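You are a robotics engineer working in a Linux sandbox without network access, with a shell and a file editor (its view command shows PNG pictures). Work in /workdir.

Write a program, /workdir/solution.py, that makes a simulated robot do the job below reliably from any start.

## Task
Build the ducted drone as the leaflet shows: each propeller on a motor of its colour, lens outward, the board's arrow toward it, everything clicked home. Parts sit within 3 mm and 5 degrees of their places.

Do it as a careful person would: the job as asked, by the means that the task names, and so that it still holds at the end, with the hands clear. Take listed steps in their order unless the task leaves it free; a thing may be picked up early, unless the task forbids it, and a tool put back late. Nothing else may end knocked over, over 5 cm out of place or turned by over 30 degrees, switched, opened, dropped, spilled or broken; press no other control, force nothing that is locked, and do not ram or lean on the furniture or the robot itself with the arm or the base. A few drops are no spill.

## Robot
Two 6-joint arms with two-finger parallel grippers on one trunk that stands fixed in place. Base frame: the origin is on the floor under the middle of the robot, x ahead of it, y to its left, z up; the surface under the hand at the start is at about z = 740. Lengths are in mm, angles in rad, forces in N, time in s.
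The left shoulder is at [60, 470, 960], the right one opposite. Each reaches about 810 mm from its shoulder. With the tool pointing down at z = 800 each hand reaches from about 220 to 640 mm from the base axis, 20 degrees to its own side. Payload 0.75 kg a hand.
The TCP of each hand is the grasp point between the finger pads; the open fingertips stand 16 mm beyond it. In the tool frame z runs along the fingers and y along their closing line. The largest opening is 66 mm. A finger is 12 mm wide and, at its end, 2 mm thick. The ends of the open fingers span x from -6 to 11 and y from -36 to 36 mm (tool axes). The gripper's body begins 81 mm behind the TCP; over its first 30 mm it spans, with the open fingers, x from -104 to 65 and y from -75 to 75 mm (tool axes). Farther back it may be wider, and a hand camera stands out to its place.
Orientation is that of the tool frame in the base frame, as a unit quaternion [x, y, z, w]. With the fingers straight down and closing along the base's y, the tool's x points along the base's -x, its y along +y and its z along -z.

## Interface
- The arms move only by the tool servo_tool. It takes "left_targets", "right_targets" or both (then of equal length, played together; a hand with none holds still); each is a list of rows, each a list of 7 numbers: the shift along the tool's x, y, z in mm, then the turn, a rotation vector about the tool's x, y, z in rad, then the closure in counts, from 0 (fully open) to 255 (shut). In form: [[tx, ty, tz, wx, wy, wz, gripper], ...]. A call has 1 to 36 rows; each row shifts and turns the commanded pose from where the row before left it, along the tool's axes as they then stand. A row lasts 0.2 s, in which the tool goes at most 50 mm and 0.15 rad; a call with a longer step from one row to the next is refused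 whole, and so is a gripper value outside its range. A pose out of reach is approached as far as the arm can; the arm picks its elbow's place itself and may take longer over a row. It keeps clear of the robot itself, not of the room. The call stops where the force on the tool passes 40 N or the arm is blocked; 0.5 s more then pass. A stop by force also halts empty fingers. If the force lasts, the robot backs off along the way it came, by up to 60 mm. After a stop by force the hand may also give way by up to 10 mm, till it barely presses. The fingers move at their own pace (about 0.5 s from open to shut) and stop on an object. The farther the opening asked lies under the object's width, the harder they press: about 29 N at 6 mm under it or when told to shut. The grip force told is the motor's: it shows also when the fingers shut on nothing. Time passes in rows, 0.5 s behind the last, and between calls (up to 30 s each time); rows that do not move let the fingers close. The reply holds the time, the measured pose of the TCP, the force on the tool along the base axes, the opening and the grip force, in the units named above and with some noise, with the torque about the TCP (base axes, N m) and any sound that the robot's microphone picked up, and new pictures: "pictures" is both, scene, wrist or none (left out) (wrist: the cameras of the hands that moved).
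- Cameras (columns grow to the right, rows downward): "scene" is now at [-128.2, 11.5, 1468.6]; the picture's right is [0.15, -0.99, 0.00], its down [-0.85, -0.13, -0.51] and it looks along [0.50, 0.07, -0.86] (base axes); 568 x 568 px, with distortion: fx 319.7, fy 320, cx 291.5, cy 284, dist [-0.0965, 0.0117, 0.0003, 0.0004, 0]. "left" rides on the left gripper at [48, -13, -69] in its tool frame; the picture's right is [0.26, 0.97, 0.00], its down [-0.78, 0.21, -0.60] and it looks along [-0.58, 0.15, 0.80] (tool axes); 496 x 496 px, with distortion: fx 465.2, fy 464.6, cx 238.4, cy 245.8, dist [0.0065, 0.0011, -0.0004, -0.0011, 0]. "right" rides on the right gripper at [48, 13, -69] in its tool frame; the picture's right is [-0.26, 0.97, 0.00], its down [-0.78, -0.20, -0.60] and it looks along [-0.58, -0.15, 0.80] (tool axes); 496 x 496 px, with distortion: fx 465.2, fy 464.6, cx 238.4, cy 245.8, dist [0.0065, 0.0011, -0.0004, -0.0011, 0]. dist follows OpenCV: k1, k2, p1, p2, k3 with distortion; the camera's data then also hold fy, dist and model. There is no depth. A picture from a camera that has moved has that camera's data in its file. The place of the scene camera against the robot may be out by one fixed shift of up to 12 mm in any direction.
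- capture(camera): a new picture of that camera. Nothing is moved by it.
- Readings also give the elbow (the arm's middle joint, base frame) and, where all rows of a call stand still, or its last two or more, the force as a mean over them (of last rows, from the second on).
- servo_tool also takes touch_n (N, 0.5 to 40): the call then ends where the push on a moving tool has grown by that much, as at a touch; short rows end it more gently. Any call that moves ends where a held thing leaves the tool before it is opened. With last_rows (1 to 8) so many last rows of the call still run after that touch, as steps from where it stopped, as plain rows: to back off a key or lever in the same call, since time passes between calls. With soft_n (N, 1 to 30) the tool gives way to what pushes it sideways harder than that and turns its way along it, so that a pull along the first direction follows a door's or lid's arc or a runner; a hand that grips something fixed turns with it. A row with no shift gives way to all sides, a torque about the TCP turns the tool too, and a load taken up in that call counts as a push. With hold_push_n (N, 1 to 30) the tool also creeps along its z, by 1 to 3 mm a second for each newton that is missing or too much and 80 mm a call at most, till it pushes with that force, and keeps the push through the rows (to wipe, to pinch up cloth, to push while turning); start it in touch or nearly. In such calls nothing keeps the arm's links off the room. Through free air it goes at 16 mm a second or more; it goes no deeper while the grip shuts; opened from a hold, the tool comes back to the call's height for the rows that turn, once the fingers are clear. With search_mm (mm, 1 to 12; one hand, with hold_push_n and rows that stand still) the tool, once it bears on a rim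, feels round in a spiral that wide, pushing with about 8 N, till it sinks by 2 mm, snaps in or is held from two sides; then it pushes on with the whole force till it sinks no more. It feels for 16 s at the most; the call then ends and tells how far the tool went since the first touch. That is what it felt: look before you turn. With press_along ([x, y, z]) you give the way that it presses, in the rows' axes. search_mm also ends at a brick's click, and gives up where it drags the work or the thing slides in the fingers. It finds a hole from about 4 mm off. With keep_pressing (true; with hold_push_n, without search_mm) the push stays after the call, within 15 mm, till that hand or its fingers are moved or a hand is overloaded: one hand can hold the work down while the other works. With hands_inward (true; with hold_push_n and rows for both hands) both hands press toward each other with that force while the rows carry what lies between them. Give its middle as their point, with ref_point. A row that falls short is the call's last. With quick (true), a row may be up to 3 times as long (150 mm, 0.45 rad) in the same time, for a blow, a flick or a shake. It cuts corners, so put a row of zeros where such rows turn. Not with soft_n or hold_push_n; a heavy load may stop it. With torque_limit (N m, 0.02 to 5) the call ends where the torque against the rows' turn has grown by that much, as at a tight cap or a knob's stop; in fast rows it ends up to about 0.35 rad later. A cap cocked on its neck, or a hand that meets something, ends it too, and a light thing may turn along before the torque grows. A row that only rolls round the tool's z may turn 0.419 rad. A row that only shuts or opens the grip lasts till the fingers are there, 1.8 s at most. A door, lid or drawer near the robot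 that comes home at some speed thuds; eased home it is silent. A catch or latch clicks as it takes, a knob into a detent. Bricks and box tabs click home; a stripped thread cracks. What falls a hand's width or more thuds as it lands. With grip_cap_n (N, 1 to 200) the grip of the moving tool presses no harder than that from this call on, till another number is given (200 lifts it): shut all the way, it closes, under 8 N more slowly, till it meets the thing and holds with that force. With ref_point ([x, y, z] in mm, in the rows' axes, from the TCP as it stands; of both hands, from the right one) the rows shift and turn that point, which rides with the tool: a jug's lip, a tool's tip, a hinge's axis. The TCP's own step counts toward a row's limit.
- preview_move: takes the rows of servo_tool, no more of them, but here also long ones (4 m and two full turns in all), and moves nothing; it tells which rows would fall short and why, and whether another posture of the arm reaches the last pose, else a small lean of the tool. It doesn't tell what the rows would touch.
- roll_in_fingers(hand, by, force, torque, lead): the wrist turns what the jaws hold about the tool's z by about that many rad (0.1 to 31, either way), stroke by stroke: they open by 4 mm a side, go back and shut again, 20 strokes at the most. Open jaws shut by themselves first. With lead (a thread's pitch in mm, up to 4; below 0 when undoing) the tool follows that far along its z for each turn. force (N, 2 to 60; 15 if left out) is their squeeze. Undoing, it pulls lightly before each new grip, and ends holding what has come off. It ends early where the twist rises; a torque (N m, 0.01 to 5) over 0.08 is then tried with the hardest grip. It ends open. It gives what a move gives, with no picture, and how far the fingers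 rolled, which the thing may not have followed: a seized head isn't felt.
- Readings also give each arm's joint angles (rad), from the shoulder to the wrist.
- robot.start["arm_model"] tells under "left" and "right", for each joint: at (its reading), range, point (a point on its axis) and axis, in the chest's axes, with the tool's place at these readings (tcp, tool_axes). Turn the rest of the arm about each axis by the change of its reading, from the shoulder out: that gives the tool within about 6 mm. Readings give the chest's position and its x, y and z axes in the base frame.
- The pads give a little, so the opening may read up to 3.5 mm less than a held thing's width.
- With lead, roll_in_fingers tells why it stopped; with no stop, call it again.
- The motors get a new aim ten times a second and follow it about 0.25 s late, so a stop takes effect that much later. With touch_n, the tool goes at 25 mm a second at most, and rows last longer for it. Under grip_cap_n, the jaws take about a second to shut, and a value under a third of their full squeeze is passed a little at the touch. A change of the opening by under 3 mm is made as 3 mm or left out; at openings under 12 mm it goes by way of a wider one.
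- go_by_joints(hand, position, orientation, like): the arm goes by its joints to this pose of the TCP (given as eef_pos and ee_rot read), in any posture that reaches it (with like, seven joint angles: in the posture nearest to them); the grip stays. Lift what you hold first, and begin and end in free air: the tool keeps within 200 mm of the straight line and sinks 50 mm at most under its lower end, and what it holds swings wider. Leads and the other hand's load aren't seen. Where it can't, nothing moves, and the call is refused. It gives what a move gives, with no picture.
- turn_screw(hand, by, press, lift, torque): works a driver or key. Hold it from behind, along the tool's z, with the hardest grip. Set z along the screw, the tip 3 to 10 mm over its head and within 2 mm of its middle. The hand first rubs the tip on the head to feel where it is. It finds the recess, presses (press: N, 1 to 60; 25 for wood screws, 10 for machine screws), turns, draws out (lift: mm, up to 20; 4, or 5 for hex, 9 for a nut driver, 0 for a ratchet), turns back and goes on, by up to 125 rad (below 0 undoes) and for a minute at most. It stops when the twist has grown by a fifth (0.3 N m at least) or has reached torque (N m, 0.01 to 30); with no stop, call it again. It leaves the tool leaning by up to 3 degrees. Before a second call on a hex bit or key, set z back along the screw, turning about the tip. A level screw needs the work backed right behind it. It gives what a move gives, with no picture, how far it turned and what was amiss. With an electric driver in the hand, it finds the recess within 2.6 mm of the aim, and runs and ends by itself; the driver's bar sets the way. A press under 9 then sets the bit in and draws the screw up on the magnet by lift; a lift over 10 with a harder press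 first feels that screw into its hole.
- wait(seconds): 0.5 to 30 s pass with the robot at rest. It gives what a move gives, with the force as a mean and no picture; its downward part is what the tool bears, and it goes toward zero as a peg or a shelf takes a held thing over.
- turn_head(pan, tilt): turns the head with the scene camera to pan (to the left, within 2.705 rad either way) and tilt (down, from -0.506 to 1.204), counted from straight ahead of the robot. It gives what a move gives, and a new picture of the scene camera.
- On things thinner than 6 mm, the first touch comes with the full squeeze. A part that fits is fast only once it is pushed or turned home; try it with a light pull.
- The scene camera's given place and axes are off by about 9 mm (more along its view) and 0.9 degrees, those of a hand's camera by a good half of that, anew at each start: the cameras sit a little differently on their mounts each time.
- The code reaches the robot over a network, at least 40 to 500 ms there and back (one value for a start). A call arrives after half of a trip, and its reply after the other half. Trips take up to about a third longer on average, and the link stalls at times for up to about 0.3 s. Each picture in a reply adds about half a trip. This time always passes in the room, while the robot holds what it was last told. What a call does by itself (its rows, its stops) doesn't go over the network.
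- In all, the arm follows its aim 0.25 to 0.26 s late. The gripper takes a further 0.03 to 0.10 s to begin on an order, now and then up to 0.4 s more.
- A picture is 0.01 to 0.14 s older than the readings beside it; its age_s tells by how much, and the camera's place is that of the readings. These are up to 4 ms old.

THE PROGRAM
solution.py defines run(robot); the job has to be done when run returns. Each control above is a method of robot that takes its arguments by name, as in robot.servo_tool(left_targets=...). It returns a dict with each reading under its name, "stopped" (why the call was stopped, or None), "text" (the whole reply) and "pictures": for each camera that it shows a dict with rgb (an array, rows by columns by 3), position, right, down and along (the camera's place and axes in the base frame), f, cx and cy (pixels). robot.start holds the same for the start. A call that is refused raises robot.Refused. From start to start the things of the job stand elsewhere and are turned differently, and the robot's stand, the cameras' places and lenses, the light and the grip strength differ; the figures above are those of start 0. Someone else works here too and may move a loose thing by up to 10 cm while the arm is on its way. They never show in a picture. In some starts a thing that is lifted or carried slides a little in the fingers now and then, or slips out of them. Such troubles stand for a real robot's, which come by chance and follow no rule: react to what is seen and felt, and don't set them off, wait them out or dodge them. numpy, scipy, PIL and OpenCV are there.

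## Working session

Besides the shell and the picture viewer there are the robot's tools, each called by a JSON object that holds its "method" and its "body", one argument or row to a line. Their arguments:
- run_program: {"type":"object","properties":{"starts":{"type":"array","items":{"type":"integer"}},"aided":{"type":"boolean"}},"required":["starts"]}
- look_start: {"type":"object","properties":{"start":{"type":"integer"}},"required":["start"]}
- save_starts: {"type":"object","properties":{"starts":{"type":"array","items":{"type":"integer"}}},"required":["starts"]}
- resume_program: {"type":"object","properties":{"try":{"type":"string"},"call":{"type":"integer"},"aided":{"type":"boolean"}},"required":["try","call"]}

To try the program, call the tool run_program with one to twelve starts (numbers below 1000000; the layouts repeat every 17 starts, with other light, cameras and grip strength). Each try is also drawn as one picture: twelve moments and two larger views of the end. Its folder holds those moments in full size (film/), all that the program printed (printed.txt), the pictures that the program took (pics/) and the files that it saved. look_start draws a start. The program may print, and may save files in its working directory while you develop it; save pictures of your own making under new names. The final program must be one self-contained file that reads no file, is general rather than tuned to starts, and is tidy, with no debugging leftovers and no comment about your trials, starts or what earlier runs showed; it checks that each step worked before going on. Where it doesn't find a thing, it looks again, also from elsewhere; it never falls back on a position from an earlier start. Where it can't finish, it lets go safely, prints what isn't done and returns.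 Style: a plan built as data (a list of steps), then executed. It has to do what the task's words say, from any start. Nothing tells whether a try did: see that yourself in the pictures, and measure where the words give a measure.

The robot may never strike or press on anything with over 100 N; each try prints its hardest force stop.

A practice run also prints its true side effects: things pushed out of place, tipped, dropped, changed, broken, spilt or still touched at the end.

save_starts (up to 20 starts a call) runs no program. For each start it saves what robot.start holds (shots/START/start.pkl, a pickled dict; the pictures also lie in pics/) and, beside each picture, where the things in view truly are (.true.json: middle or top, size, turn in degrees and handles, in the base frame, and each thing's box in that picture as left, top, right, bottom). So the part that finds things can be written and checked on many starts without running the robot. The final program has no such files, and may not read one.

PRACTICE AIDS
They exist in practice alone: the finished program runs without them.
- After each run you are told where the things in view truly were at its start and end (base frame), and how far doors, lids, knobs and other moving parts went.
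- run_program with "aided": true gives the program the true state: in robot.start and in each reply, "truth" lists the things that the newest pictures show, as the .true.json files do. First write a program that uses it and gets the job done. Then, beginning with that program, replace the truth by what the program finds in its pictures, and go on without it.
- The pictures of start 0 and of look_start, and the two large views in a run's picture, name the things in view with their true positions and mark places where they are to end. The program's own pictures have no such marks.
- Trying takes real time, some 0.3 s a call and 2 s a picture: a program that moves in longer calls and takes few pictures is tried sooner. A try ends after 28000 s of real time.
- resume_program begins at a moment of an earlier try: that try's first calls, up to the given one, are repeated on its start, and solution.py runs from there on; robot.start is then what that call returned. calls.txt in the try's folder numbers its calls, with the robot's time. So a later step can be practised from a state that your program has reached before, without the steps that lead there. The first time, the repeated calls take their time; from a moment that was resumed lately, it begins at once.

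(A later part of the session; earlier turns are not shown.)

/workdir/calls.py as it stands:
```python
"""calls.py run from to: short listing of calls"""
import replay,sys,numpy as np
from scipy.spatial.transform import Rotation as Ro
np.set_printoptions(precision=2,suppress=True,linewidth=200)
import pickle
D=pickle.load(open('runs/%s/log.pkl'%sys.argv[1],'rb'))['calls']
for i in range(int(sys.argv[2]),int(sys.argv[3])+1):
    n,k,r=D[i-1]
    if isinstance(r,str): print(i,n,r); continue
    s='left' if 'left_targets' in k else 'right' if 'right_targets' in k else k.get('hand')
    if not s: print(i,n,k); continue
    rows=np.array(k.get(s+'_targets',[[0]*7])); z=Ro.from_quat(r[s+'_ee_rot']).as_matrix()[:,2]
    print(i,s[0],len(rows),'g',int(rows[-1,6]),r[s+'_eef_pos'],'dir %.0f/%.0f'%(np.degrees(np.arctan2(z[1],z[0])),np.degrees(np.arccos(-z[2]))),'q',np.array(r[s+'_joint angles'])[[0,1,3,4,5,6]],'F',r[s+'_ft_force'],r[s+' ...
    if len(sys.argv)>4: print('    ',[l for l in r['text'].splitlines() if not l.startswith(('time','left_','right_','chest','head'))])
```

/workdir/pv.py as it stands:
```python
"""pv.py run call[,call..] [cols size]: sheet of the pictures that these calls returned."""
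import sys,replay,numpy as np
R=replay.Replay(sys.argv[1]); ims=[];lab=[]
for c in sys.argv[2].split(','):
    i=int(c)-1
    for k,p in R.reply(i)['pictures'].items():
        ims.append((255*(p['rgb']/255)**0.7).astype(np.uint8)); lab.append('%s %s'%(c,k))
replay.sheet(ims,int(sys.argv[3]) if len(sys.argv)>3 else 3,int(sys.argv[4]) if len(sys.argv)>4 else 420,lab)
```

{"method": "run_program", "body": {
  "starts": [98,94,100,101,102,103,104,105,106,107,108,109]
}}

```text
start 98: the program ran to its end; ended at 884 s after 358 calls; force stops 0; side effects: none; picture: runs/028_start98/film.png
truly, at the start (base frame, mm): ducted drone chassis middle [532.0, 47.0, 753.0], turned 16.0 degrees; flight board middle [454.0, -150.0, 756.0], turned -90.0 degrees; duct middle [378.0, 394.0, 757.0], turned -87.0 degrees; small green propeller middle [338.0, -160.0, 758.0], turned -90.0 degrees; duct middle [496.0, 400.0, 757.0], turned -87.0 degrees; small pink propeller middle [386.0, -160.0, 758.0], turned -90.0 degrees; duct middle [384.0, 276.0, 757.0], turned -87.0 degrees; small pink propeller middle [338.0, -264.0, 758.0], turned -90.0 degrees; duct middle [502.0, 282.0, 757.0], turned -87.0 degrees; small green propeller middle [386.0, -264.0, 758.0], turned -90.0 degrees; nose camera middle [468.0, -219.0, 758.0], turned -110.0 degrees; tail antenna middle [293.0, -111.0, 748.0], turned 175.0 degrees; canopy middle [534.0, -164.0, 758.0], turned -90.0 degrees; clip-in battery middle [713.0, -215.0, 752.0], turned 16.0 degrees; small parts tray middle [450.0, -212.0, 749.0], turned -90.0 degrees; duct tray middle [440.0, 338.0, 745.0], turned -87.0 degrees
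truly, at the end (base frame, mm): ducted drone chassis middle [349.0, 26.0, 753.0], turned 0.0 degrees; duct middle [414.0, 73.0, 759.0], turned 79.0 degrees; small green propeller middle [414.0, 73.0, 764.0], turned -133.0 degrees; duct middle [414.0, -21.0, 759.0], turned 136.0 degrees; small pink propeller middle [414.0, -21.0, 764.0], turned 164.0 degrees; duct middle [286.0, 73.0, 759.0], turned -28.0 degrees; small pink propeller middle [286.0, 73.0, 764.0], turned -122.0 degrees; duct middle [286.0, -21.0, 759.0], turned 156.0 degrees; small green propeller middle [286.0, -21.0, 764.0], turned -118.0 degrees; nose camera middle [350.0, -35.0, 760.0], turned 0.0 degrees; tail antenna middle [350.0, 82.0, 775.0], turned 114.0 degrees; canopy middle [350.0, 26.0, 760.0], turned 0.0 degrees; clip-in battery middle [350.0, 26.0, 778.0], turned 0.0 degrees; duct tray middle [440.0, 338.0, 745.0], turned -87.0 degrees; small parts tray middle [450.0, -212.0, 749.0], turned -90.0 degrees
80 Setback on the way to fit the antenna: the antenna is not where it was
The drone is built.

start 94: the program ran to its end; ended at 896 s after 340 calls; force stops 0; side effects: none; picture: runs/028_start94/film.png
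truly, at the start (base frame, mm): ducted drone chassis middle [502.0, 79.0, 753.0], turned -88.0 degrees; flight board middle [441.0, -151.0, 756.0], turned -78.0 degrees; duct middle [394.0, 421.0, 757.0], turned -101.0 degrees; small green propeller middle [330.0, -184.0, 758.0], turned -78.0 degrees; duct middle [509.0, 398.0, 757.0], turned -101.0 degrees; small pink propeller middle [377.0, -174.0, 758.0], turned -78.0 degrees; duct middle [371.0, 305.0, 757.0], turned -101.0 degrees; small pink propeller middle [351.0, -286.0, 758.0], turned -78.0 degrees; duct middle [487.0, 282.0, 757.0], turned -101.0 degrees; small green propeller middle [398.0, -276.0, 758.0], turned -78.0 degrees; nose camera middle [501.0, -230.0, 758.0], turned 27.0 degrees; tail antenna middle [523.0, -281.0, 753.0], turned 1.0 degrees; canopy middle [500.0, -132.0, 758.0], turned 12.0 degrees; clip-in battery middle [612.0, -80.0, 752.0], turned -17.0 degrees; small parts tray middle [450.0, -212.0, 749.0], turned -78.0 degrees; duct tray middle [440.0, 351.0, 745.0], turned -101.0 degrees
truly, at the end (base frame, mm): ducted drone chassis middle [345.0, 23.0, 753.0], turned -87.0 degrees; duct middle [396.0, -39.0, 759.0], turned 115.0 degrees; small green propeller middle [396.0, -39.0, 764.0], turned -131.0 degrees; duct middle [302.0, -44.0, 759.0], turned 142.0 degrees; small pink propeller middle [389.0, 89.0, 764.0], turned -133.0 degrees; duct middle [389.0, 89.0, 759.0], turned 157.0 degrees; small pink propeller middle [302.0, -44.0, 764.0], turned -118.0 degrees; duct middle [295.0, 84.0, 759.0], turned -83.0 degrees; small green propeller middle [295.0, 84.0, 764.0], turned -116.0 degrees; nose camera middle [285.0, 19.0, 760.0], turned -87.0 degrees; tail antenna middle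 [401.0, 25.0, 775.0], turned -64.0 degrees; canopy middle [345.0, 23.0, 760.0], turned -87.0 degrees; clip-in battery middle [345.0, 22.0, 778.0], turned -87.0 degrees; duct tray middle [440.0, 351.0, 745.0], turned -101.0 degrees; small parts tray middle [449.0, -213.0, 749.0], turned -78.0 degrees
The drone is built.

start 100: the program ran to its end; ended at 853 s after 359 calls; force stops 0; side effects: none; picture: runs/028_start100/film.png
truly, at the start (base frame, mm): ducted drone chassis middle [516.0, 13.0, 753.0], turned 163.0 degrees; flight board middle [445.0, -198.0, 756.0], turned -88.0 degrees; duct middle [391.0, 411.0, 757.0], turned -94.0 degrees; small green propeller middle [330.0, -213.0, 758.0], turned -88.0 degrees; duct middle [509.0, 403.0, 757.0], turned -94.0 degrees; small pink propeller middle [378.0, -211.0, 758.0], turned -88.0 degrees; duct middle [383.0, 293.0, 757.0], turned -94.0 degrees; small pink propeller middle [334.0, -317.0, 758.0], turned -88.0 degrees; duct middle [501.0, 285.0, 757.0], turned -94.0 degrees; small green propeller middle [382.0, -314.0, 758.0], turned -88.0 degrees; nose camera middle [444.0, -264.0, 758.0], turned -88.0 degrees; tail antenna middle [454.0, -302.0, 753.0], turned 11.0 degrees; canopy middle [651.0, -228.0, 753.0], turned -167.0 degrees; clip-in battery middle [528.0, -263.0, 757.0], turned 129.0 degrees; small parts tray middle [444.0, -260.0, 749.0], turned -88.0 degrees; duct tray middle [446.0, 348.0, 745.0], turned -94.0 degrees
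truly, at the end (base frame, mm): ducted drone chassis middle [360.0, 3.0, 753.0], turned 135.0 degrees; duct middle [281.0, 16.0, 759.0], turned -79.0 degrees; small green propeller middle [281.0, 16.0, 764.0], turned -118.0 degrees; duct middle [348.0, 82.0, 759.0], turned 134.0 degrees; small pink propeller middle [348.0, 82.0, 764.0], turned -122.0 degrees; duct middle [371.0, -75.0, 759.0], turned -180.0 degrees; small pink propeller middle [371.0, -75.0, 764.0], turned -137.0 degrees; duct middle [438.0, -9.0, 759.0], turned -136.0 degrees; small green propeller middle [438.0, -9.0, 764.0], turned -135.0 degrees; nose camera middle [403.0, 46.0, 760.0], turned 135.0 degrees; tail antenna middle [320.0, -36.0, 775.0], turned -36.0 degrees; canopy middle [360.0, 3.0, 760.0], turned 134.0 degrees; clip-in battery middle [360.0, 3.0, 778.0], turned 134.0 degrees; duct tray middle [446.0, 348.0, 745.0], turned -94.0 degrees; small parts tray middle [443.0, -261.0, 749.0], turned -87.0 degrees
14 Setback on the way to slide the chassis within easy reach: the chassis is not where it was
The drone is built.

start 101: the program ran to its end; ended at 858 s after 360 calls; force stops 0; side effects: none; picture: runs/028_start101/film.png
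truly, at the start (base frame, mm): ducted drone chassis middle [455.0, 94.0, 753.0], turned -98.0 degrees; flight board middle [404.0, -100.0, 756.0], turned -90.0 degrees; duct middle [317.0, 435.0, 757.0], turned 81.0 degrees; small green propeller middle [288.0, -110.0, 758.0], turned -90.0 degrees; duct middle [450.0, 419.0, 757.0], turned -88.0 degrees; small pink propeller middle [336.0, -110.0, 758.0], turned -90.0 degrees; duct middle [336.0, 297.0, 757.0], turned -88.0 degrees; small pink propeller middle [288.0, -214.0, 758.0], turned -90.0 degrees; duct middle [454.0, 301.0, 757.0], turned -88.0 degrees; small green propeller middle [336.0, -214.0, 758.0], turned -90.0 degrees; nose camera middle [241.0, -288.0, 753.0], turned 7.0 degrees; tail antenna middle [455.0, -158.0, 753.0], turned -47.0 degrees; canopy middle [484.0, -114.0, 758.0], turned -90.0 degrees; clip-in battery middle [609.0, -136.0, 752.0], turned -8.0 degrees; small parts tray middle [400.0, -162.0, 749.0], turned -90.0 degrees; duct tray middle [393.0, 358.0, 745.0], turned -88.0 degrees
truly, at the end (base frame, mm): ducted drone chassis middle [322.0, 71.0, 753.0], turned -68.0 degrees; duct middle [389.0, 29.0, 759.0], turned -2.0 degrees; small green propeller middle [389.0, 29.0, 764.0], turned -128.0 degrees; duct middle [302.0, -7.0, 759.0], turned -154.0 degrees; small pink propeller middle [302.0, -7.0, 764.0], turned -129.0 degrees; duct middle [341.0, 147.0, 759.0], turned -170.0 degrees; small pink propeller middle [341.0, 147.0, 764.0], turned -113.0 degrees; duct middle [254.0, 112.0, 759.0], turned 85.0 degrees; small green propeller middle [254.0, 112.0, 764.0], turned -67.0 degrees; nose camera middle [265.0, 47.0, 760.0], turned -68.0 degrees; tail antenna middle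 [373.0, 92.0, 775.0], turned -61.0 degrees; canopy middle [322.0, 70.0, 760.0], turned -68.0 degrees; clip-in battery middle [322.0, 70.0, 778.0], turned 113.0 degrees; duct tray middle [393.0, 358.0, 745.0], turned -88.0 degrees; small parts tray middle [400.0, -162.0, 749.0], turned -90.0 degrees
The drone is built.

start 102: the program ran to its end; ended at 843 s after 318 calls; force stops 0; side effects: none; picture: runs/028_start102/film.png
truly, at the start (base frame, mm): ducted drone chassis middle [485.0, 48.0, 753.0], turned -91.0 degrees; flight board middle [445.0, -141.0, 756.0], turned -90.0 degrees; duct middle [401.0, 406.0, 757.0], turned -107.0 degrees; small green propeller middle [330.0, -151.0, 758.0], turned -90.0 degrees; duct middle [514.0, 371.0, 757.0], turned -107.0 degrees; small pink propeller middle [378.0, -151.0, 758.0], turned -90.0 degrees; duct middle [367.0, 293.0, 757.0], turned -107.0 degrees; small pink propeller middle [330.0, -255.0, 758.0], turned -90.0 degrees; duct middle [480.0, 259.0, 757.0], turned -107.0 degrees; small green propeller middle [378.0, -255.0, 758.0], turned -90.0 degrees; nose camera middle [442.0, -207.0, 758.0], turned -90.0 degrees; tail antenna middle [295.0, -133.0, 753.0], turned 77.0 degrees; canopy middle [519.0, -172.0, 758.0], turned 88.0 degrees; clip-in battery middle [552.0, -238.0, 757.0], turned -164.0 degrees; small parts tray middle [442.0, -203.0, 749.0], turned -90.0 degrees; duct tray middle [441.0, 332.0, 745.0], turned -107.0 degrees
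truly, at the end (base frame, mm): ducted drone chassis middle [319.0, 35.0, 753.0], turned -89.0 degrees; duct middle [367.0, -29.0, 759.0], turned -163.0 degrees; small green propeller middle [367.0, -29.0, 764.0], turned -118.0 degrees; duct middle [273.0, -31.0, 759.0], turned 65.0 degrees; small pink propeller middle [273.0, -31.0, 764.0], turned -119.0 degrees; duct middle [364.0, 99.0, 759.0], turned 160.0 degrees; small pink propeller middle [364.0, 99.0, 764.0], turned -133.0 degrees; duct middle [270.0, 97.0, 759.0], turned -16.0 degrees; small green propeller middle [270.0, 97.0, 764.0], turned -87.0 degrees; nose camera middle [258.0, 33.0, 760.0], turned -89.0 degrees; tail antenna middle [375.0, 36.0, 775.0], turned 118.0 degrees; canopy middle [319.0, 34.0, 760.0], turned 91.0 degrees; clip-in battery middle [319.0, 34.0, 778.0], turned 91.0 degrees; duct tray middle [441.0, 332.0, 745.0], turned -107.0 degrees; small parts tray middle [441.0, -203.0, 749.0], turned -90.0 degrees
The drone is built.

start 103: the program ran to its end; ended at 844 s after 326 calls; force stops 0; side effects: none; picture: runs/028_start103/film.png
truly, at the start (base frame, mm): ducted drone chassis middle [432.0, 104.0, 753.0], turned -92.0 degrees; flight board middle [416.0, -102.0, 756.0], turned -98.0 degrees; duct middle [335.0, 424.0, 757.0], turned -92.0 degrees; small green propeller middle [300.0, -95.0, 758.0], turned -98.0 degrees; duct middle [446.0, 413.0, 757.0], turned 167.0 degrees; small pink propeller middle [347.0, -102.0, 758.0], turned -98.0 degrees; duct middle [335.0, 286.0, 757.0], turned 173.0 degrees; small pink propeller middle [285.0, -198.0, 758.0], turned -98.0 degrees; duct middle [448.0, 301.0, 757.0], turned -92.0 degrees;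 small green propeller middle [333.0, -205.0, 758.0], turned -98.0 degrees; nose camera middle [410.0, -188.0, 758.0], turned 128.0 degrees; tail antenna middle [388.0, -32.0, 748.0], turned 101.0 degrees; canopy middle [481.0, -162.0, 758.0], turned -6.0 degrees; clip-in battery middle [499.0, -244.0, 757.0], turned 88.0 degrees; small parts tray middle [403.0, -163.0, 749.0], turned -98.0 degrees; duct tray middle [392.0, 363.0, 745.0], turned -92.0 degrees
truly, at the end (base frame, mm): ducted drone chassis middle [337.0, 94.0, 753.0], turned -64.0 degrees; duct middle [267.0, 131.0, 759.0], turned -82.0 degrees; small green propeller middle [407.0, 57.0, 764.0], turned -49.0 degrees; duct middle [323.0, 16.0, 759.0], turned 23.0 degrees; small pink propeller middle [323.0, 16.0, 764.0], turned -111.0 degrees; duct middle [352.0, 172.0, 759.0], turned 125.0 degrees; small pink propeller middle [352.0, 172.0, 764.0], turned -153.0 degrees; duct middle [407.0, 57.0, 759.0], turned -169.0 degrees; small green propeller middle [267.0, 131.0, 764.0], turned 103.0 degrees; nose camera middle [282.0, 67.0, 760.0], turned -64.0 degrees; tail antenna middle [388.0, 118.0, 775.0], turned 22.0 degrees; canopy middle [337.0, 94.0, 760.0], turned -65.0 degrees; clip-in battery middle [337.0, 94.0, 779.0], turned 116.0 degrees; duct tray middle [392.0, 362.0, 745.0], turned -92.0 degrees; small parts tray middle [403.0, -162.0, 749.0], turned -98.0 degrees
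The drone is built.

start 104: the program ran to its end; ended at 900 s after 337 calls; force stops 0; side effects: none; picture: runs/028_start104/film.png
truly, at the start (base frame, mm): ducted drone chassis middle [426.0, 54.0, 753.0], turned -81.0 degrees; flight board middle [403.0, -160.0, 756.0], turned -93.0 degrees; duct middle [338.0, 418.0, 757.0], turned -95.0 degrees; small green propeller middle [287.0, -164.0, 758.0], turned -93.0 degrees; duct middle [455.0, 408.0, 757.0], turned -95.0 degrees; small pink propeller middle [335.0, -167.0, 758.0], turned -93.0 degrees; duct middle [311.0, 300.0, 757.0], turned -118.0 degrees; small pink propeller middle [282.0, -268.0, 758.0], turned -93.0 degrees; duct middle [445.0, 291.0, 757.0], turned -95.0 degrees; small green propeller middle [330.0, -270.0, 758.0], turned -93.0 degrees; nose camera middle [454.0, -275.0, 758.0], turned -175.0 degrees; tail antenna middle [348.0, -91.0, 748.0], turned -87.0 degrees; canopy middle [498.0, -165.0, 758.0], turned -135.0 degrees; clip-in battery middle [570.0, -286.0, 752.0], turned -55.0 degrees; small parts tray middle [396.0, -222.0, 749.0], turned -93.0 degrees; duct tray middle [392.0, 355.0, 745.0], turned -95.0 degrees
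truly, at the end (base frame, mm): ducted drone chassis middle [324.0, 32.0, 753.0], turned -81.0 degrees; duct middle [380.0, -25.0, 759.0], turned -164.0 degrees; small green propeller middle [380.0, -25.0, 764.0], turned -127.0 degrees; duct middle [287.0, -39.0, 759.0], turned 62.0 degrees; small pink propeller middle [287.0, -39.0, 764.0], turned -113.0 degrees; duct middle [361.0, 102.0, 759.0], turned 173.0 degrees; small pink propeller middle [361.0, 102.0, 764.0], turned 37.0 degrees; duct middle [268.0, 88.0, 759.0], turned 81.0 degrees; small green propeller middle [268.0, 88.0, 764.0], turned -111.0 degrees; nose camera middle [264.0, 23.0, 760.0], turned -81.0 degrees; tail antenna middle [379.0, 40.0, 775.0], turned 156.0 degrees; canopy middle [324.0, 32.0, 760.0], turned -81.0 degrees; clip-in battery middle [324.0, 31.0, 779.0], turned -82.0 degrees; duct tray middle [392.0, 355.0, 745.0], turned -95.0 degrees; small parts tray middle [395.0, -223.0, 749.0], turned -92.0 degrees
The drone is built.

start 105: the program ran to its end; ended at 2845 s after 665 calls; force stops 0; side effects: none; picture: runs/028_start105/film.png
truly, at the start (base frame, mm): ducted drone chassis middle [553.0, 49.0, 753.0], turned 21.0 degrees; flight board middle [485.0, -156.0, 756.0], turned -79.0 degrees; duct middle [436.0, 411.0, 757.0], turned -95.0 degrees; small green propeller middle [373.0, -187.0, 758.0], turned -79.0 degrees; duct middle [553.0, 400.0, 757.0], turned -95.0 degrees; small pink propeller middle [420.0, -178.0, 758.0], turned -79.0 degrees; duct middle [438.0, 286.0, 757.0], turned -100.0 degrees; small pink propeller middle [392.0, -289.0, 758.0], turned -79.0 degrees; duct middle [542.0, 283.0, 757.0], turned -95.0 degrees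; small green propeller middle [439.0, -281.0, 758.0], turned -79.0 degrees; nose camera middle [527.0, -117.0, 758.0], turned 107.0 degrees; tail antenna middle [469.0, -111.0, 754.0], turned 51.0 degrees; canopy middle [566.0, -155.0, 758.0], turned -79.0 degrees; clip-in battery middle [613.0, -266.0, 757.0], turned -125.0 degrees; small parts tray middle [493.0, -218.0, 749.0], turned -79.0 degrees; duct tray middle [489.0, 347.0, 745.0], turned -95.0 degrees
truly, at the end (base frame, mm): ducted drone chassis middle [349.0, -576.0, 753.0], turned -58.0 degrees; duct middle [436.0, 411.0, 757.0], turned -95.0 degrees; small green propeller middle [423.0, -606.0, 764.0], turned 167.0 degrees; duct middle [343.0, -656.0, 759.0], turned 95.0 degrees; small pink propeller middle [356.0, -497.0, 764.0], turned -179.0 degrees; duct middle [438.0, 286.0, 757.0], turned -100.0 degrees; small pink propeller middle [343.0, -656.0, 764.0], turned 166.0 degrees; duct middle [485.0, -443.0, 752.0], turned -103.0 degrees; small green propeller middle [276.0, -547.0, 764.0], turned 168.0 degrees; nose camera middle [298.0, -608.0, 760.0], turned -58.0 degrees; tail antenna middle [397.0, -547.0, 775.0], turned 82.0 degrees; canopy middle [350.0, -576.0, 760.0], turned -58.0 degrees; clip-in battery middle [612.0, -266.0, 757.0], turned -125.0 degrees; duct tray middle [489.0, 347.0, 745.0], turned -95.0 degrees; small parts tray middle [492.0, -218.0, 749.0], turned -79.0 degrees
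237 Setback on the way to fit duct 2: the duct 2 lies beside its seat
250 Setback on the way to fit duct 2: the chassis is not where it was
280 Setback on the way to fit duct 2: the chassis is nowhere to be seen
310 Setback on the way to fit duct 2: the chassis is nowhere to be seen
340 Setback on the way to fit duct 2: the chassis is nowhere to be seen
370 Setback on the way to fit duct 2: the chassis is nowhere to be seen
400 Setback on the way to fit duct 2: the chassis is nowhere to be seen
430 Setback on the way to fit duct 2: the chassis is nowhere to be seen
456 Setback on the way to clear the hands: the chassis is nowhere to be seen
486 Setback on the way to clear the hands: the chassis is nowhere to be seen
518 Setback on the way to clear the hands: the chassis is nowhere to be seen
548 Setback on the way to clear the hands: the chassis is nowhere to be seen
578 Setback on the way to clear the hands: the chassis is nowhere to be seen
608 Setback on the way to clear the hands: the chassis is nowhere to be seen
638 Setback on the way to clear the hands: the chassis is nowhere to be seen
Not done: fit duct 2; fit duct 3; fit duct 4; fit the battery

start 106: the program ran to its end; ended at 1078 s after 346 calls; force stops 0; side effects: none; picture: runs/028_start106/film.png
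truly, at the start (base frame, mm): ducted drone chassis middle [519.0, -21.0, 753.0], turned 26.0 degrees; flight board middle [441.0, -230.0, 756.0], turned -91.0 degrees; duct middle [361.0, 316.0, 757.0], turned 38.0 degrees; small green propeller middle [325.0, -238.0, 758.0], turned -91.0 degrees; duct middle [495.0, 318.0, 757.0], turned -89.0 degrees; small pink propeller middle [373.0, -239.0, 758.0], turned -91.0 degrees; duct middle [380.0, 197.0, 757.0], turned -89.0 degrees; small pink propeller middle [324.0, -342.0, 758.0], turned -91.0 degrees; duct middle [498.0, 200.0, 757.0], turned -89.0 degrees; small green propeller middle [372.0, -343.0, 758.0], turned -91.0 degrees; nose camera middle [478.0, -295.0, 758.0], turned -31.0 degrees; tail antenna middle [382.0, -411.0, 752.0], turned -72.0 degrees; canopy middle [641.0, -245.0, 753.0], turned -173.0 degrees; clip-in battery middle [529.0, -276.0, 757.0], turned -1.0 degrees; duct tray middle [437.0, 257.0, 745.0], turned -89.0 degrees; small parts tray middle [436.0, -291.0, 749.0], turned -91.0 degrees
truly, at the end (base frame, mm): ducted drone chassis middle [362.0, -5.0, 753.0], turned -4.0 degrees; duct middle [430.0, 37.0, 759.0], turned -70.0 degrees; small green propeller middle [430.0, 37.0, 764.0], turned -124.0 degrees; duct middle [423.0, -57.0, 759.0], turned 14.0 degrees; small pink propeller middle [423.0, -57.0, 764.0], turned -140.0 degrees; duct middle [303.0, 47.0, 759.0], turned -18.0 degrees; small pink propeller middle [303.0, 47.0, 764.0], turned -170.0 degrees; duct middle [295.0, -47.0, 759.0], turned 117.0 degrees; small green propeller middle [295.0, -47.0, 764.0], turned -124.0 degrees; nose camera middle [358.0, -65.0, 760.0], turned -4.0 degrees; tail antenna middle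 [367.0, 51.0, 775.0], turned 109.0 degrees; canopy middle [363.0, -5.0, 760.0], turned 176.0 degrees; clip-in battery middle [363.0, -5.0, 778.0], turned -4.0 degrees; small parts tray middle [435.0, -291.0, 749.0], turned -91.0 degrees; duct tray middle [437.0, 257.0, 745.0], turned -89.0 degrees
12 Setback on the way to slide the chassis within easy reach: the chassis is not where it was
The drone is built.

start 107: the program ran to its end; ended at 924 s after 316 calls; force stops 0; side effects: none; picture: runs/028_start107/film.png
truly, at the start (base frame, mm): ducted drone chassis middle [510.0, -33.0, 753.0], turned -153.0 degrees; flight board middle [458.0, -287.0, 756.0], turned -91.0 degrees; duct middle [394.0, 311.0, 757.0], turned -95.0 degrees; small green propeller middle [342.0, -295.0, 758.0], turned -91.0 degrees; duct middle [512.0, 301.0, 757.0], turned -95.0 degrees; small pink propeller middle [390.0, -296.0, 758.0], turned -91.0 degrees; duct middle [385.0, 193.0, 757.0], turned -95.0 degrees; small pink propeller middle [341.0, -399.0, 758.0], turned -91.0 degrees; duct middle [503.0, 184.0, 757.0], turned -95.0 degrees; small green propeller middle [389.0, -400.0, 758.0], turned -91.0 degrees; nose camera middle [476.0, -346.0, 758.0], turned -79.0 degrees; tail antenna middle [278.0, -259.0, 748.0], turned -174.0 degrees; canopy middle [538.0, -303.0, 758.0], turned -91.0 degrees; clip-in battery middle [562.0, -366.0, 757.0], turned 139.0 degrees; small parts tray middle [453.0, -349.0, 749.0], turned -91.0 degrees; duct tray middle [449.0, 247.0, 745.0], turned -95.0 degrees
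truly, at the end (base frame, mm): ducted drone chassis middle [336.0, -6.0, 753.0], turned 176.0 degrees; duct middle [269.0, -48.0, 759.0], turned 41.0 degrees; small green propeller middle [269.0, -48.0, 764.0], turned -124.0 degrees; duct middle [275.0, 46.0, 759.0], turned -134.0 degrees; small pink propeller middle [396.0, -57.0, 764.0], turned -140.0 degrees; duct middle [396.0, -57.0, 759.0], turned 153.0 degrees; small pink propeller middle [275.0, 46.0, 764.0], turned -111.0 degrees; duct middle [403.0, 36.0, 759.0], turned 93.0 degrees; small green propeller middle [403.0, 36.0, 764.0], turned -124.0 degrees; nose camera middle [340.0, 55.0, 760.0], turned 176.0 degrees; tail antenna middle [332.0, -62.0, 775.0], turned -97.0 degrees; canopy middle [336.0, -6.0, 760.0], turned -4.0 degrees; clip-in battery middle [336.0, -6.0, 778.0], turned 175.0 degrees; small parts tray middle [454.0, -349.0, 749.0], turned -91.0 degrees; duct tray middle [449.0, 247.0, 745.0], turned -95.0 degrees
The drone is built.

start 108: the program ran to its end; ended at 965 s after 327 calls; force stops 0; side effects: none; picture: runs/028_start108/film.png
truly, at the start (base frame, mm): ducted drone chassis middle [479.0, 36.0, 753.0], turned 2.0 degrees; flight board middle [437.0, -189.0, 756.0], turned -88.0 degrees; duct middle [383.0, 373.0, 757.0], turned -86.0 degrees; small green propeller middle [322.0, -202.0, 758.0], turned -88.0 degrees; duct middle [501.0, 381.0, 757.0], turned -86.0 degrees; small pink propeller middle [370.0, -201.0, 758.0], turned -88.0 degrees; duct middle [391.0, 256.0, 757.0], turned -86.0 degrees; small pink propeller middle [325.0, -306.0, 758.0], turned -88.0 degrees; duct middle [509.0, 263.0, 757.0], turned -86.0 degrees; small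 green propeller middle [373.0, -305.0, 758.0], turned -88.0 degrees; nose camera middle [457.0, -274.0, 758.0], turned 180.0 degrees; tail antenna middle [289.0, -329.0, 753.0], turned -179.0 degrees; canopy middle [518.0, -201.0, 758.0], turned -88.0 degrees; clip-in battery middle [548.0, -273.0, 757.0], turned 35.0 degrees; small parts tray middle [435.0, -251.0, 749.0], turned -88.0 degrees; duct tray middle [446.0, 318.0, 745.0], turned -86.0 degrees
truly, at the end (base frame, mm): ducted drone chassis middle [334.0, -2.0, 753.0], turned 4.0 degrees; duct middle [395.0, 49.0, 759.0], turned 174.0 degrees; small green propeller middle [395.0, 49.0, 764.0], turned -116.0 degrees; duct middle [401.0, -45.0, 759.0], turned 60.0 degrees; small pink propeller middle [267.0, 40.0, 764.0], turned -117.0 degrees; duct middle [267.0, 40.0, 759.0], turned -7.0 degrees; small pink propeller middle [401.0, -45.0, 764.0], turned -132.0 degrees; duct middle [274.0, -53.0, 759.0], turned 143.0 degrees; small green propeller middle [274.0, -53.0, 764.0], turned -115.0 degrees; nose camera middle [339.0, -63.0, 760.0], turned 4.0 degrees; tail antenna middle [331.0, 54.0, 775.0], turned 113.0 degrees; canopy middle [334.0, -2.0, 760.0], turned 4.0 degrees; clip-in battery middle [334.0, -2.0, 778.0], turned -176.0 degrees; duct tray middle [446.0, 318.0, 745.0], turned -86.0 degrees; small parts tray middle [435.0, -251.0, 749.0], turned -89.0 degrees
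The drone is built.

start 109: the program ran to its end; ended at 900 s after 345 calls; force stops 0; side effects: none; picture: runs/028_start109/film.png
truly, at the start (base frame, mm): ducted drone chassis middle [537.0, 36.0, 753.0], turned 180.0 degrees; flight board middle [496.0, -164.0, 756.0], turned -95.0 degrees; duct middle [428.0, 390.0, 757.0], turned 172.0 degrees; small green propeller middle [380.0, -164.0, 758.0], turned -95.0 degrees; duct middle [548.0, 373.0, 757.0], turned -100.0 degrees; small pink propeller middle [427.0, -168.0, 758.0], turned -95.0 degrees; duct middle [445.0, 255.0, 757.0], turned -92.0 degrees; small pink propeller middle [370.0, -268.0, 758.0], turned -95.0 degrees; duct middle [563.0, 251.0, 757.0], turned -92.0 degrees; small green propeller middle [418.0, -272.0, 758.0], turned -95.0 degrees; nose camera middle [486.0, -230.0, 758.0], turned -95.0 degrees; tail antenna middle [482.0, -92.0, 748.0], turned -81.0 degrees; canopy middle [574.0, -150.0, 758.0], turned 90.0 degrees; clip-in battery middle [671.0, -134.0, 752.0], turned -15.0 degrees; small parts tray middle [487.0, -226.0, 749.0], turned -95.0 degrees; duct tray middle [505.0, 312.0, 745.0], turned -92.0 degrees
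truly, at the end (base frame, mm): ducted drone chassis middle [391.0, 17.0, 753.0], turned 180.0 degrees; duct middle [326.0, -29.0, 759.0], turned 115.0 degrees; small green propeller middle [326.0, -29.0, 764.0], turned -119.0 degrees; duct middle [327.0, 65.0, 759.0], turned -87.0 degrees; small pink propeller middle [327.0, 65.0, 764.0], turned -122.0 degrees; duct middle [454.0, -30.0, 759.0], turned 146.0 degrees; small pink propeller middle [454.0, -30.0, 764.0], turned -140.0 degrees; duct middle [455.0, 64.0, 759.0], turned 163.0 degrees; small green propeller middle [455.0, 64.0, 764.0], turned -135.0 degrees; nose camera middle [391.0, 78.0, 760.0], turned 180.0 degrees; tail antenna middle [390.0, -39.0, 775.0], turned -49.0 degrees; canopy middle [390.0, 17.0, 760.0], turned 180.0 degrees; clip-in battery middle [390.0, 17.0, 778.0], turned 0.0 degrees; duct tray middle [505.0, 312.0, 745.0], turned -91.0 degrees; small parts tray middle [484.0, -227.0, 749.0], turned -95.0 degrees
The drone is built.
```

```bash
cd /workdir && awk '$1>=222 && $1<=251' runs/028_start105/notes.txt | grep -v "trim\|option\|turn\|print\|fingers" | grep "duct 2\|SETB\|went\|TEXT\|ASTR\|press\|STEP\|checked\|chassis" | cut -c1-150 | sed 's/  */ /g' | head -60; python calls.py 028_start105 230 251 | cut -c1-125; python pv.py 028_start105 232,233,236,237,241,248 3 400
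```

```text
222 track left duct 2 share 0.86 hits 121 odd 3.0 blur 8/3 [-0.44 1.04 1.87 -0.58 1.06 0.68] (540.9 289.0 788.2) yaw -114.0 tilt 1.7
223 track left duct 2 share 0.85 hits 115 odd 1.6 blur 0/0 [-0.54 0.19 0.21 -0.08 0.07 -0.3 ] (317.4 -44.9 794.5) yaw -55.6 tilt 0.6
223 track left chassis share 0.85 hits 183 odd 0.2 blur 7/1 [-0.06 -0.01 -0.04 0.32 -0.04 -0.54] (378.9 5.5 740.8) yaw -85.7 tilt 0.1
224 track left duct 2 share 0.73 hits 99 odd 0.7 blur 0/0 [-0.34 -0.01 0.1 -0.09 0.08 -0.2 ] (318.2 -47.5 775.0) yaw -55.7 tilt 1.2
224 track left chassis share 0.81 hits 139 odd 0.2 blur 3/1 [-0.1 -0.1 -0. -0.11 -0.05 0.08] (378.7 5.0 740.4) yaw -85.8 tilt 0.2
224 went to 28.00 [-0.04 -0.85 0.08 0.87 -0.71 27.46] [ 1.5 -0.7 1.8]
228 track left duct 2 share 0.75 hits 102 odd 0.8 blur 0/0 [-0.35 0.02 0.06 -0.02 0.06 -0.26] (319.3 -48.2 773.7) yaw -55.1 tilt 1.7
228 track left chassis share 0.78 hits 134 odd 0.2 blur 0/0 [-0.14 -0.07 -0.02 0.05 0.01 -0.01] (378.8 5.1 740.5) yaw -85.8 tilt 0.2
229 track left duct 2 share 0.74 hits 98 odd 0.7 blur 0/0 [-0.28 0.04 0.07 -0.08 0.05 -0.26] (317.8 -44.8 765.3) yaw -55.1 tilt 0.6
229 track left chassis share 0.78 hits 98 odd 0.3 blur 7/1 [-0.21 0.04 -0.05 0.15 -0.17 0.18] (378.9 5.2 740.2) yaw -85.7 tilt 0.3
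229 went to 0.00 [ 0.27 -0.24 0.63 -1.58 0.23 17.92] [-1. 1.2 1.9]
230 track left duct 2 share 0.53 hits 49 odd 1.4 blur 0/0 [-0.17 0.24 0.18 -0.06 -0.11 -0.01] (317.1 -45.3 750.1) yaw -55.7 tilt 0.3
230 track left duct 2 share 0.57 hits 59 odd 0.7 blur 13/1 [-1.88 0.07 -0.01 0. 0.27 -0.13] (317.3 -45.8 750.4) yaw -55.6 tilt 1.8
230 track left duct 2 share 0.75 hits 95 odd 2.4 blur 48/9 [-2.44 -3.09 -1.66 1.12 -1.46 3.36] (317.8 -46.4 746.5) yaw -56.0 tilt 4.2
230 track left chassis share 0.78 hits 82 odd 2.9 blur 8/1 [ 0.25 -0.09 0.32 -0.11 2.08 0.73] (379.4 3.2 741.1) yaw -86.1 tilt 0.2
230 went to 0.00 [-0.02 0.03 0.36 -3.16 0.1 2.12] [-4.1 7.4 7.4]
231 track left duct 2 share 0.47 hits 44 odd 4.7 blur 0/0 [-0.43 -0.06 0. 0.12 -0.15 -0.44] (317.3 -46.1 749.3) yaw -55.7 tilt 0.5
231 track left duct 2 share 0.69 hits 84 odd 3.3 blur 12/3 [-2.29 -1. -0.3 0.62 0.07 -1.78] (317.5 -45.8 750.5) yaw -55.9 tilt 2.6
231 track left duct 2 share 0.76 hits 93 odd 2.3 blur 45/21 [-2.76 -2.81 -1.37 1.42 -1.89 2.88] (318.1 -46.8 745.5) yaw -56.0 tilt 4.3
231 track left chassis share 0.77 hits 83 odd 2.0 blur 8/1 [ 0.19 0.23 -0.21 -0.38 1.34 0.48] (379.0 3.5 740.9) yaw -85.6 tilt 0.1
231 went to 0.00 [-1.68 -1.98 -0.21 -2.71 0.3 2.66] [-7. 13.1 7.3]
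232 pressed 7 [275.2 -47.86 759.27] [ 1.9 -5.3 12.9] 3.20
237 track right chassis share 0.87 hits 1003 odd 4.1 blur 6/3 [-0.05 0.68 -1.02 0.86 0.77 -0.61] (378.4 5.3 741.4) yaw -84.4 tilt 0.1
237 track right duct 2 share 0.91 hits 281 odd 10.2 blur 10/3 [-1.63 -4.72 -3.06 2.76 -0.78 -0.91] (315.5 -43.4 748.7) yaw -55.9 tilt 7.1
237 SETBACK the duct 2 lies beside its seat 
241 taking duct 2 0.17 right
242 track right duct 2 share 0.96 hits 278 odd 0.8 blur 4/1 [-0.1 -0.35 -0.42 0.04 0.09 -0.02] (315.5 -43.4 748.7) yaw -55.8 tilt 7.3
243 track right duct 2 share 0.93 hits 263 odd 1.1 blur 3/1 [-0.26 -0.31 -0.31 0.1 0.13 -0.14] (315.5 -43.3 748.8) yaw -55.7 tilt 7.4
244 track right duct 2 share 0.86 hits 209 odd 2.8 blur 4/1 [-0.54 -0.42 -0.17 -0.2 0.07 0.15] (315.8 -43.4 748.6) yaw -55.8 tilt 7.6
246 track right duct 2 share 0.86 hits 208 odd 2.2 blur 0/0 [-0.38 -0.33 -0.24 -0.04 -0.13 0.02] (315.6 -43.5 748.5) yaw -55.8 tilt 7.6
247 grip duct 2 gap 1.60 off [-0.28 -0.1 -0.06 -0.92 -0.06 0.18]
249 track right duct 2 share 0.73 hits 146 odd 3.7 blur 6/3 [-1.02 1.05 0.27 0.74 -0.52 -0.6 ] (313.3 -45.9 785.5) yaw -55.6 tilt 6.5
250 track right duct 2 share 0.72 hits 147 odd 0.3 blur 0/0 [-0.02 -0.11 -0.17 0.04 -0.08 -0.03] (317.4 -47.8 793.6) yaw -55.0 tilt 0.3
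250 track right duct 2 share 0.74 hits 150 odd 0.1 blur 9/5 [-0.01 -0.14 -0.24 0.03 -0.06 -0.11] (317.4 -47.9 793.7) yaw -55.0 tilt 0.4
250 track right chassis share 0.02 hits 23 odd 0.7 blur 4/1 [ 0.02 -0.09 0.17 -0.05 -0.76 -0.27] (378.3 4.2 740.2) yaw -85.4 tilt 0.1
250 track right chassis share 0.04 hits 14 odd 30.9 blur 16/15 [-0.33 2.64 -3.98 -7.83 13.58 7.3 ] (394.6 11.6 742.6) yaw -80.4 tilt 0.3
250 track right chassis share 0.24 hits 36 odd 10.5 blur 57/77 [ -0.24 4.41 -6.21 -21.77 26.36 18.35] (416.0 15.5 741.4) yaw -77.5 tilt 0.1
250 SETBACK the chassis is not where it was 
230 l 11 g 255 [271.8, -57.1, 780.2] dir -156/2 q [ 1.18  0.99  0.9   0.04  1.25 -0.32] F [-4.1, 7.4, 7.4] 2.6 
231 l 5 g 255 [272.3, -59.5, 779.6] dir -159/2 q [ 1.18  1.    0.88  0.04  1.26 -0.32] F [-7.0, 13.1, 7.3] 2.6 
232 l 5 g 255 [271.2, -58.2, 776.6] dir -164/2 q [ 1.18  1.    0.89  0.04  1.25 -0.32] F [1.9, -5.3, 12.9] 3.2 
233 l 1 g 255 [272.0, -58.3, 777.8] dir -162/2 q [ 1.18  1.    0.89  0.04  1.25 -0.32] F [1.2, -2.0, 3.6] 2.9 
234 l 3 g 201 [272.0, -58.2, 777.9] dir -162/2 q [ 1.18  1.    0.89  0.04  1.25 -0.32] F [1.7, -3.4, -1.0] 13.8 
235 l 7 g 201 [271.3, -57.3, 806.7] dir -163/2 q [ 1.18  0.95  0.88  0.04  1.31 -0.32] F [0.0, -0.2, -3.6] 13.8 
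236 l 25 g 201 [299.0, 498.0, 1010.2] dir 20/1 q [-0.11 -0.39  2.13 -0.01  1.38 -0.12] F [-4.1, -0.9, -2.1] 13.8 
237 r 22 g 0 [318.4, -49.6, 822.2] dir -127/4 q [ 1.02  0.7   1.32  0.01  1.2  -0.06] F [1.2, 1.7, 2.5] 65.9 
238 r 1 g 0 [317.8, -50.0, 821.1] dir -127/4 q [ 1.02  0.7   1.32  0.01  1.2  -0.06] F [0.9, 1.1, 3.0] 65.9 
239 r 4 g 0 [317.1, -50.1, 825.3] dir -129/5 q [ 1.02  0.69  1.32  0.01  1.21 -0.06] F [0.3, 1.1, -3.5] 65.9 
240 l 1 g 201 [300.4, 499.3, 1011.5] dir 22/1 q [-0.12 -0.39  2.12 -0.01  1.39 -0.12] F [-2.2, -0.5, -1.7] 13.8 
241 l 3 g 201 [300.4, 499.3, 1011.5] dir 22/1 q [-0.12 -0.39  2.12 -0.01  1.39 -0.12] F [2.4, -0.3, 2.7] 13.8 
242 r 11 g 0 [277.7, -31.0, 838.4] dir -70/7 q [ 1.14  0.67  1.32 -0.09  1.23  0.09] F [1.4, 1.9, 2.6] 65.9 
243 r 6 g 0 [278.0, -31.7, 801.0] dir -68/7 q [ 1.15  0.73  1.35 -0.1   1.16  0.11] F [-0.2, 1.1, 4.0] 65.9 
244 r 8 g 185 [278.5, -31.9, 775.7] dir -65/7 q [ 1.15  0.78  1.36 -0.11  1.1   0.12] F [0.0, -0.4, 3.4] 18.6 
245 r 3 g 185 [278.9, -30.6, 773.9] dir -64/7 q [ 1.15  0.78  1.36 -0.11  1.09  0.12] F [0.4, -1.4, 2.2] 18.6 
246 r 1 g 185 [278.8, -30.7, 773.7] dir -64/7 q [ 1.15  0.78  1.36 -0.11  1.09  0.12] F [0.5, -0.7, 2.1] 18.6 
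247 r 3 g 255 [279.0, -30.7, 773.2] dir -63/7 q [ 1.15  0.78  1.36 -0.11  1.09  0.13] F [0.9, 2.0, 4.5] 1.6 
248 r 6 g 255 [278.6, -31.2, 783.3] dir -64/7 q [ 1.15  0.76  1.36 -0.11  1.11  0.12] F [2.2, 4.2, -6.0] 1.6 
249 r 6 g 255 [277.6, -32.8, 809.8] dir -66/8 q [ 1.15  0.71  1.35 -0.1   1.17  0.12] F [-0.2, -1.4, -7.6] 1.6 
250 r 4 g 255 [283.2, -36.2, 822.9] dir -131/3 q [1.09 0.67 1.38 0.01 1.16 0.  ] F [5.2, 10.4, -3.6] 1.6 
251 r 1 g 255 [283.8, -36.2, 826.4] dir -133/3 q [1.09 0.66 1.38 0.02 1.15 0.  ] F [1.2, 2.5, -4.5] 1.6 
```

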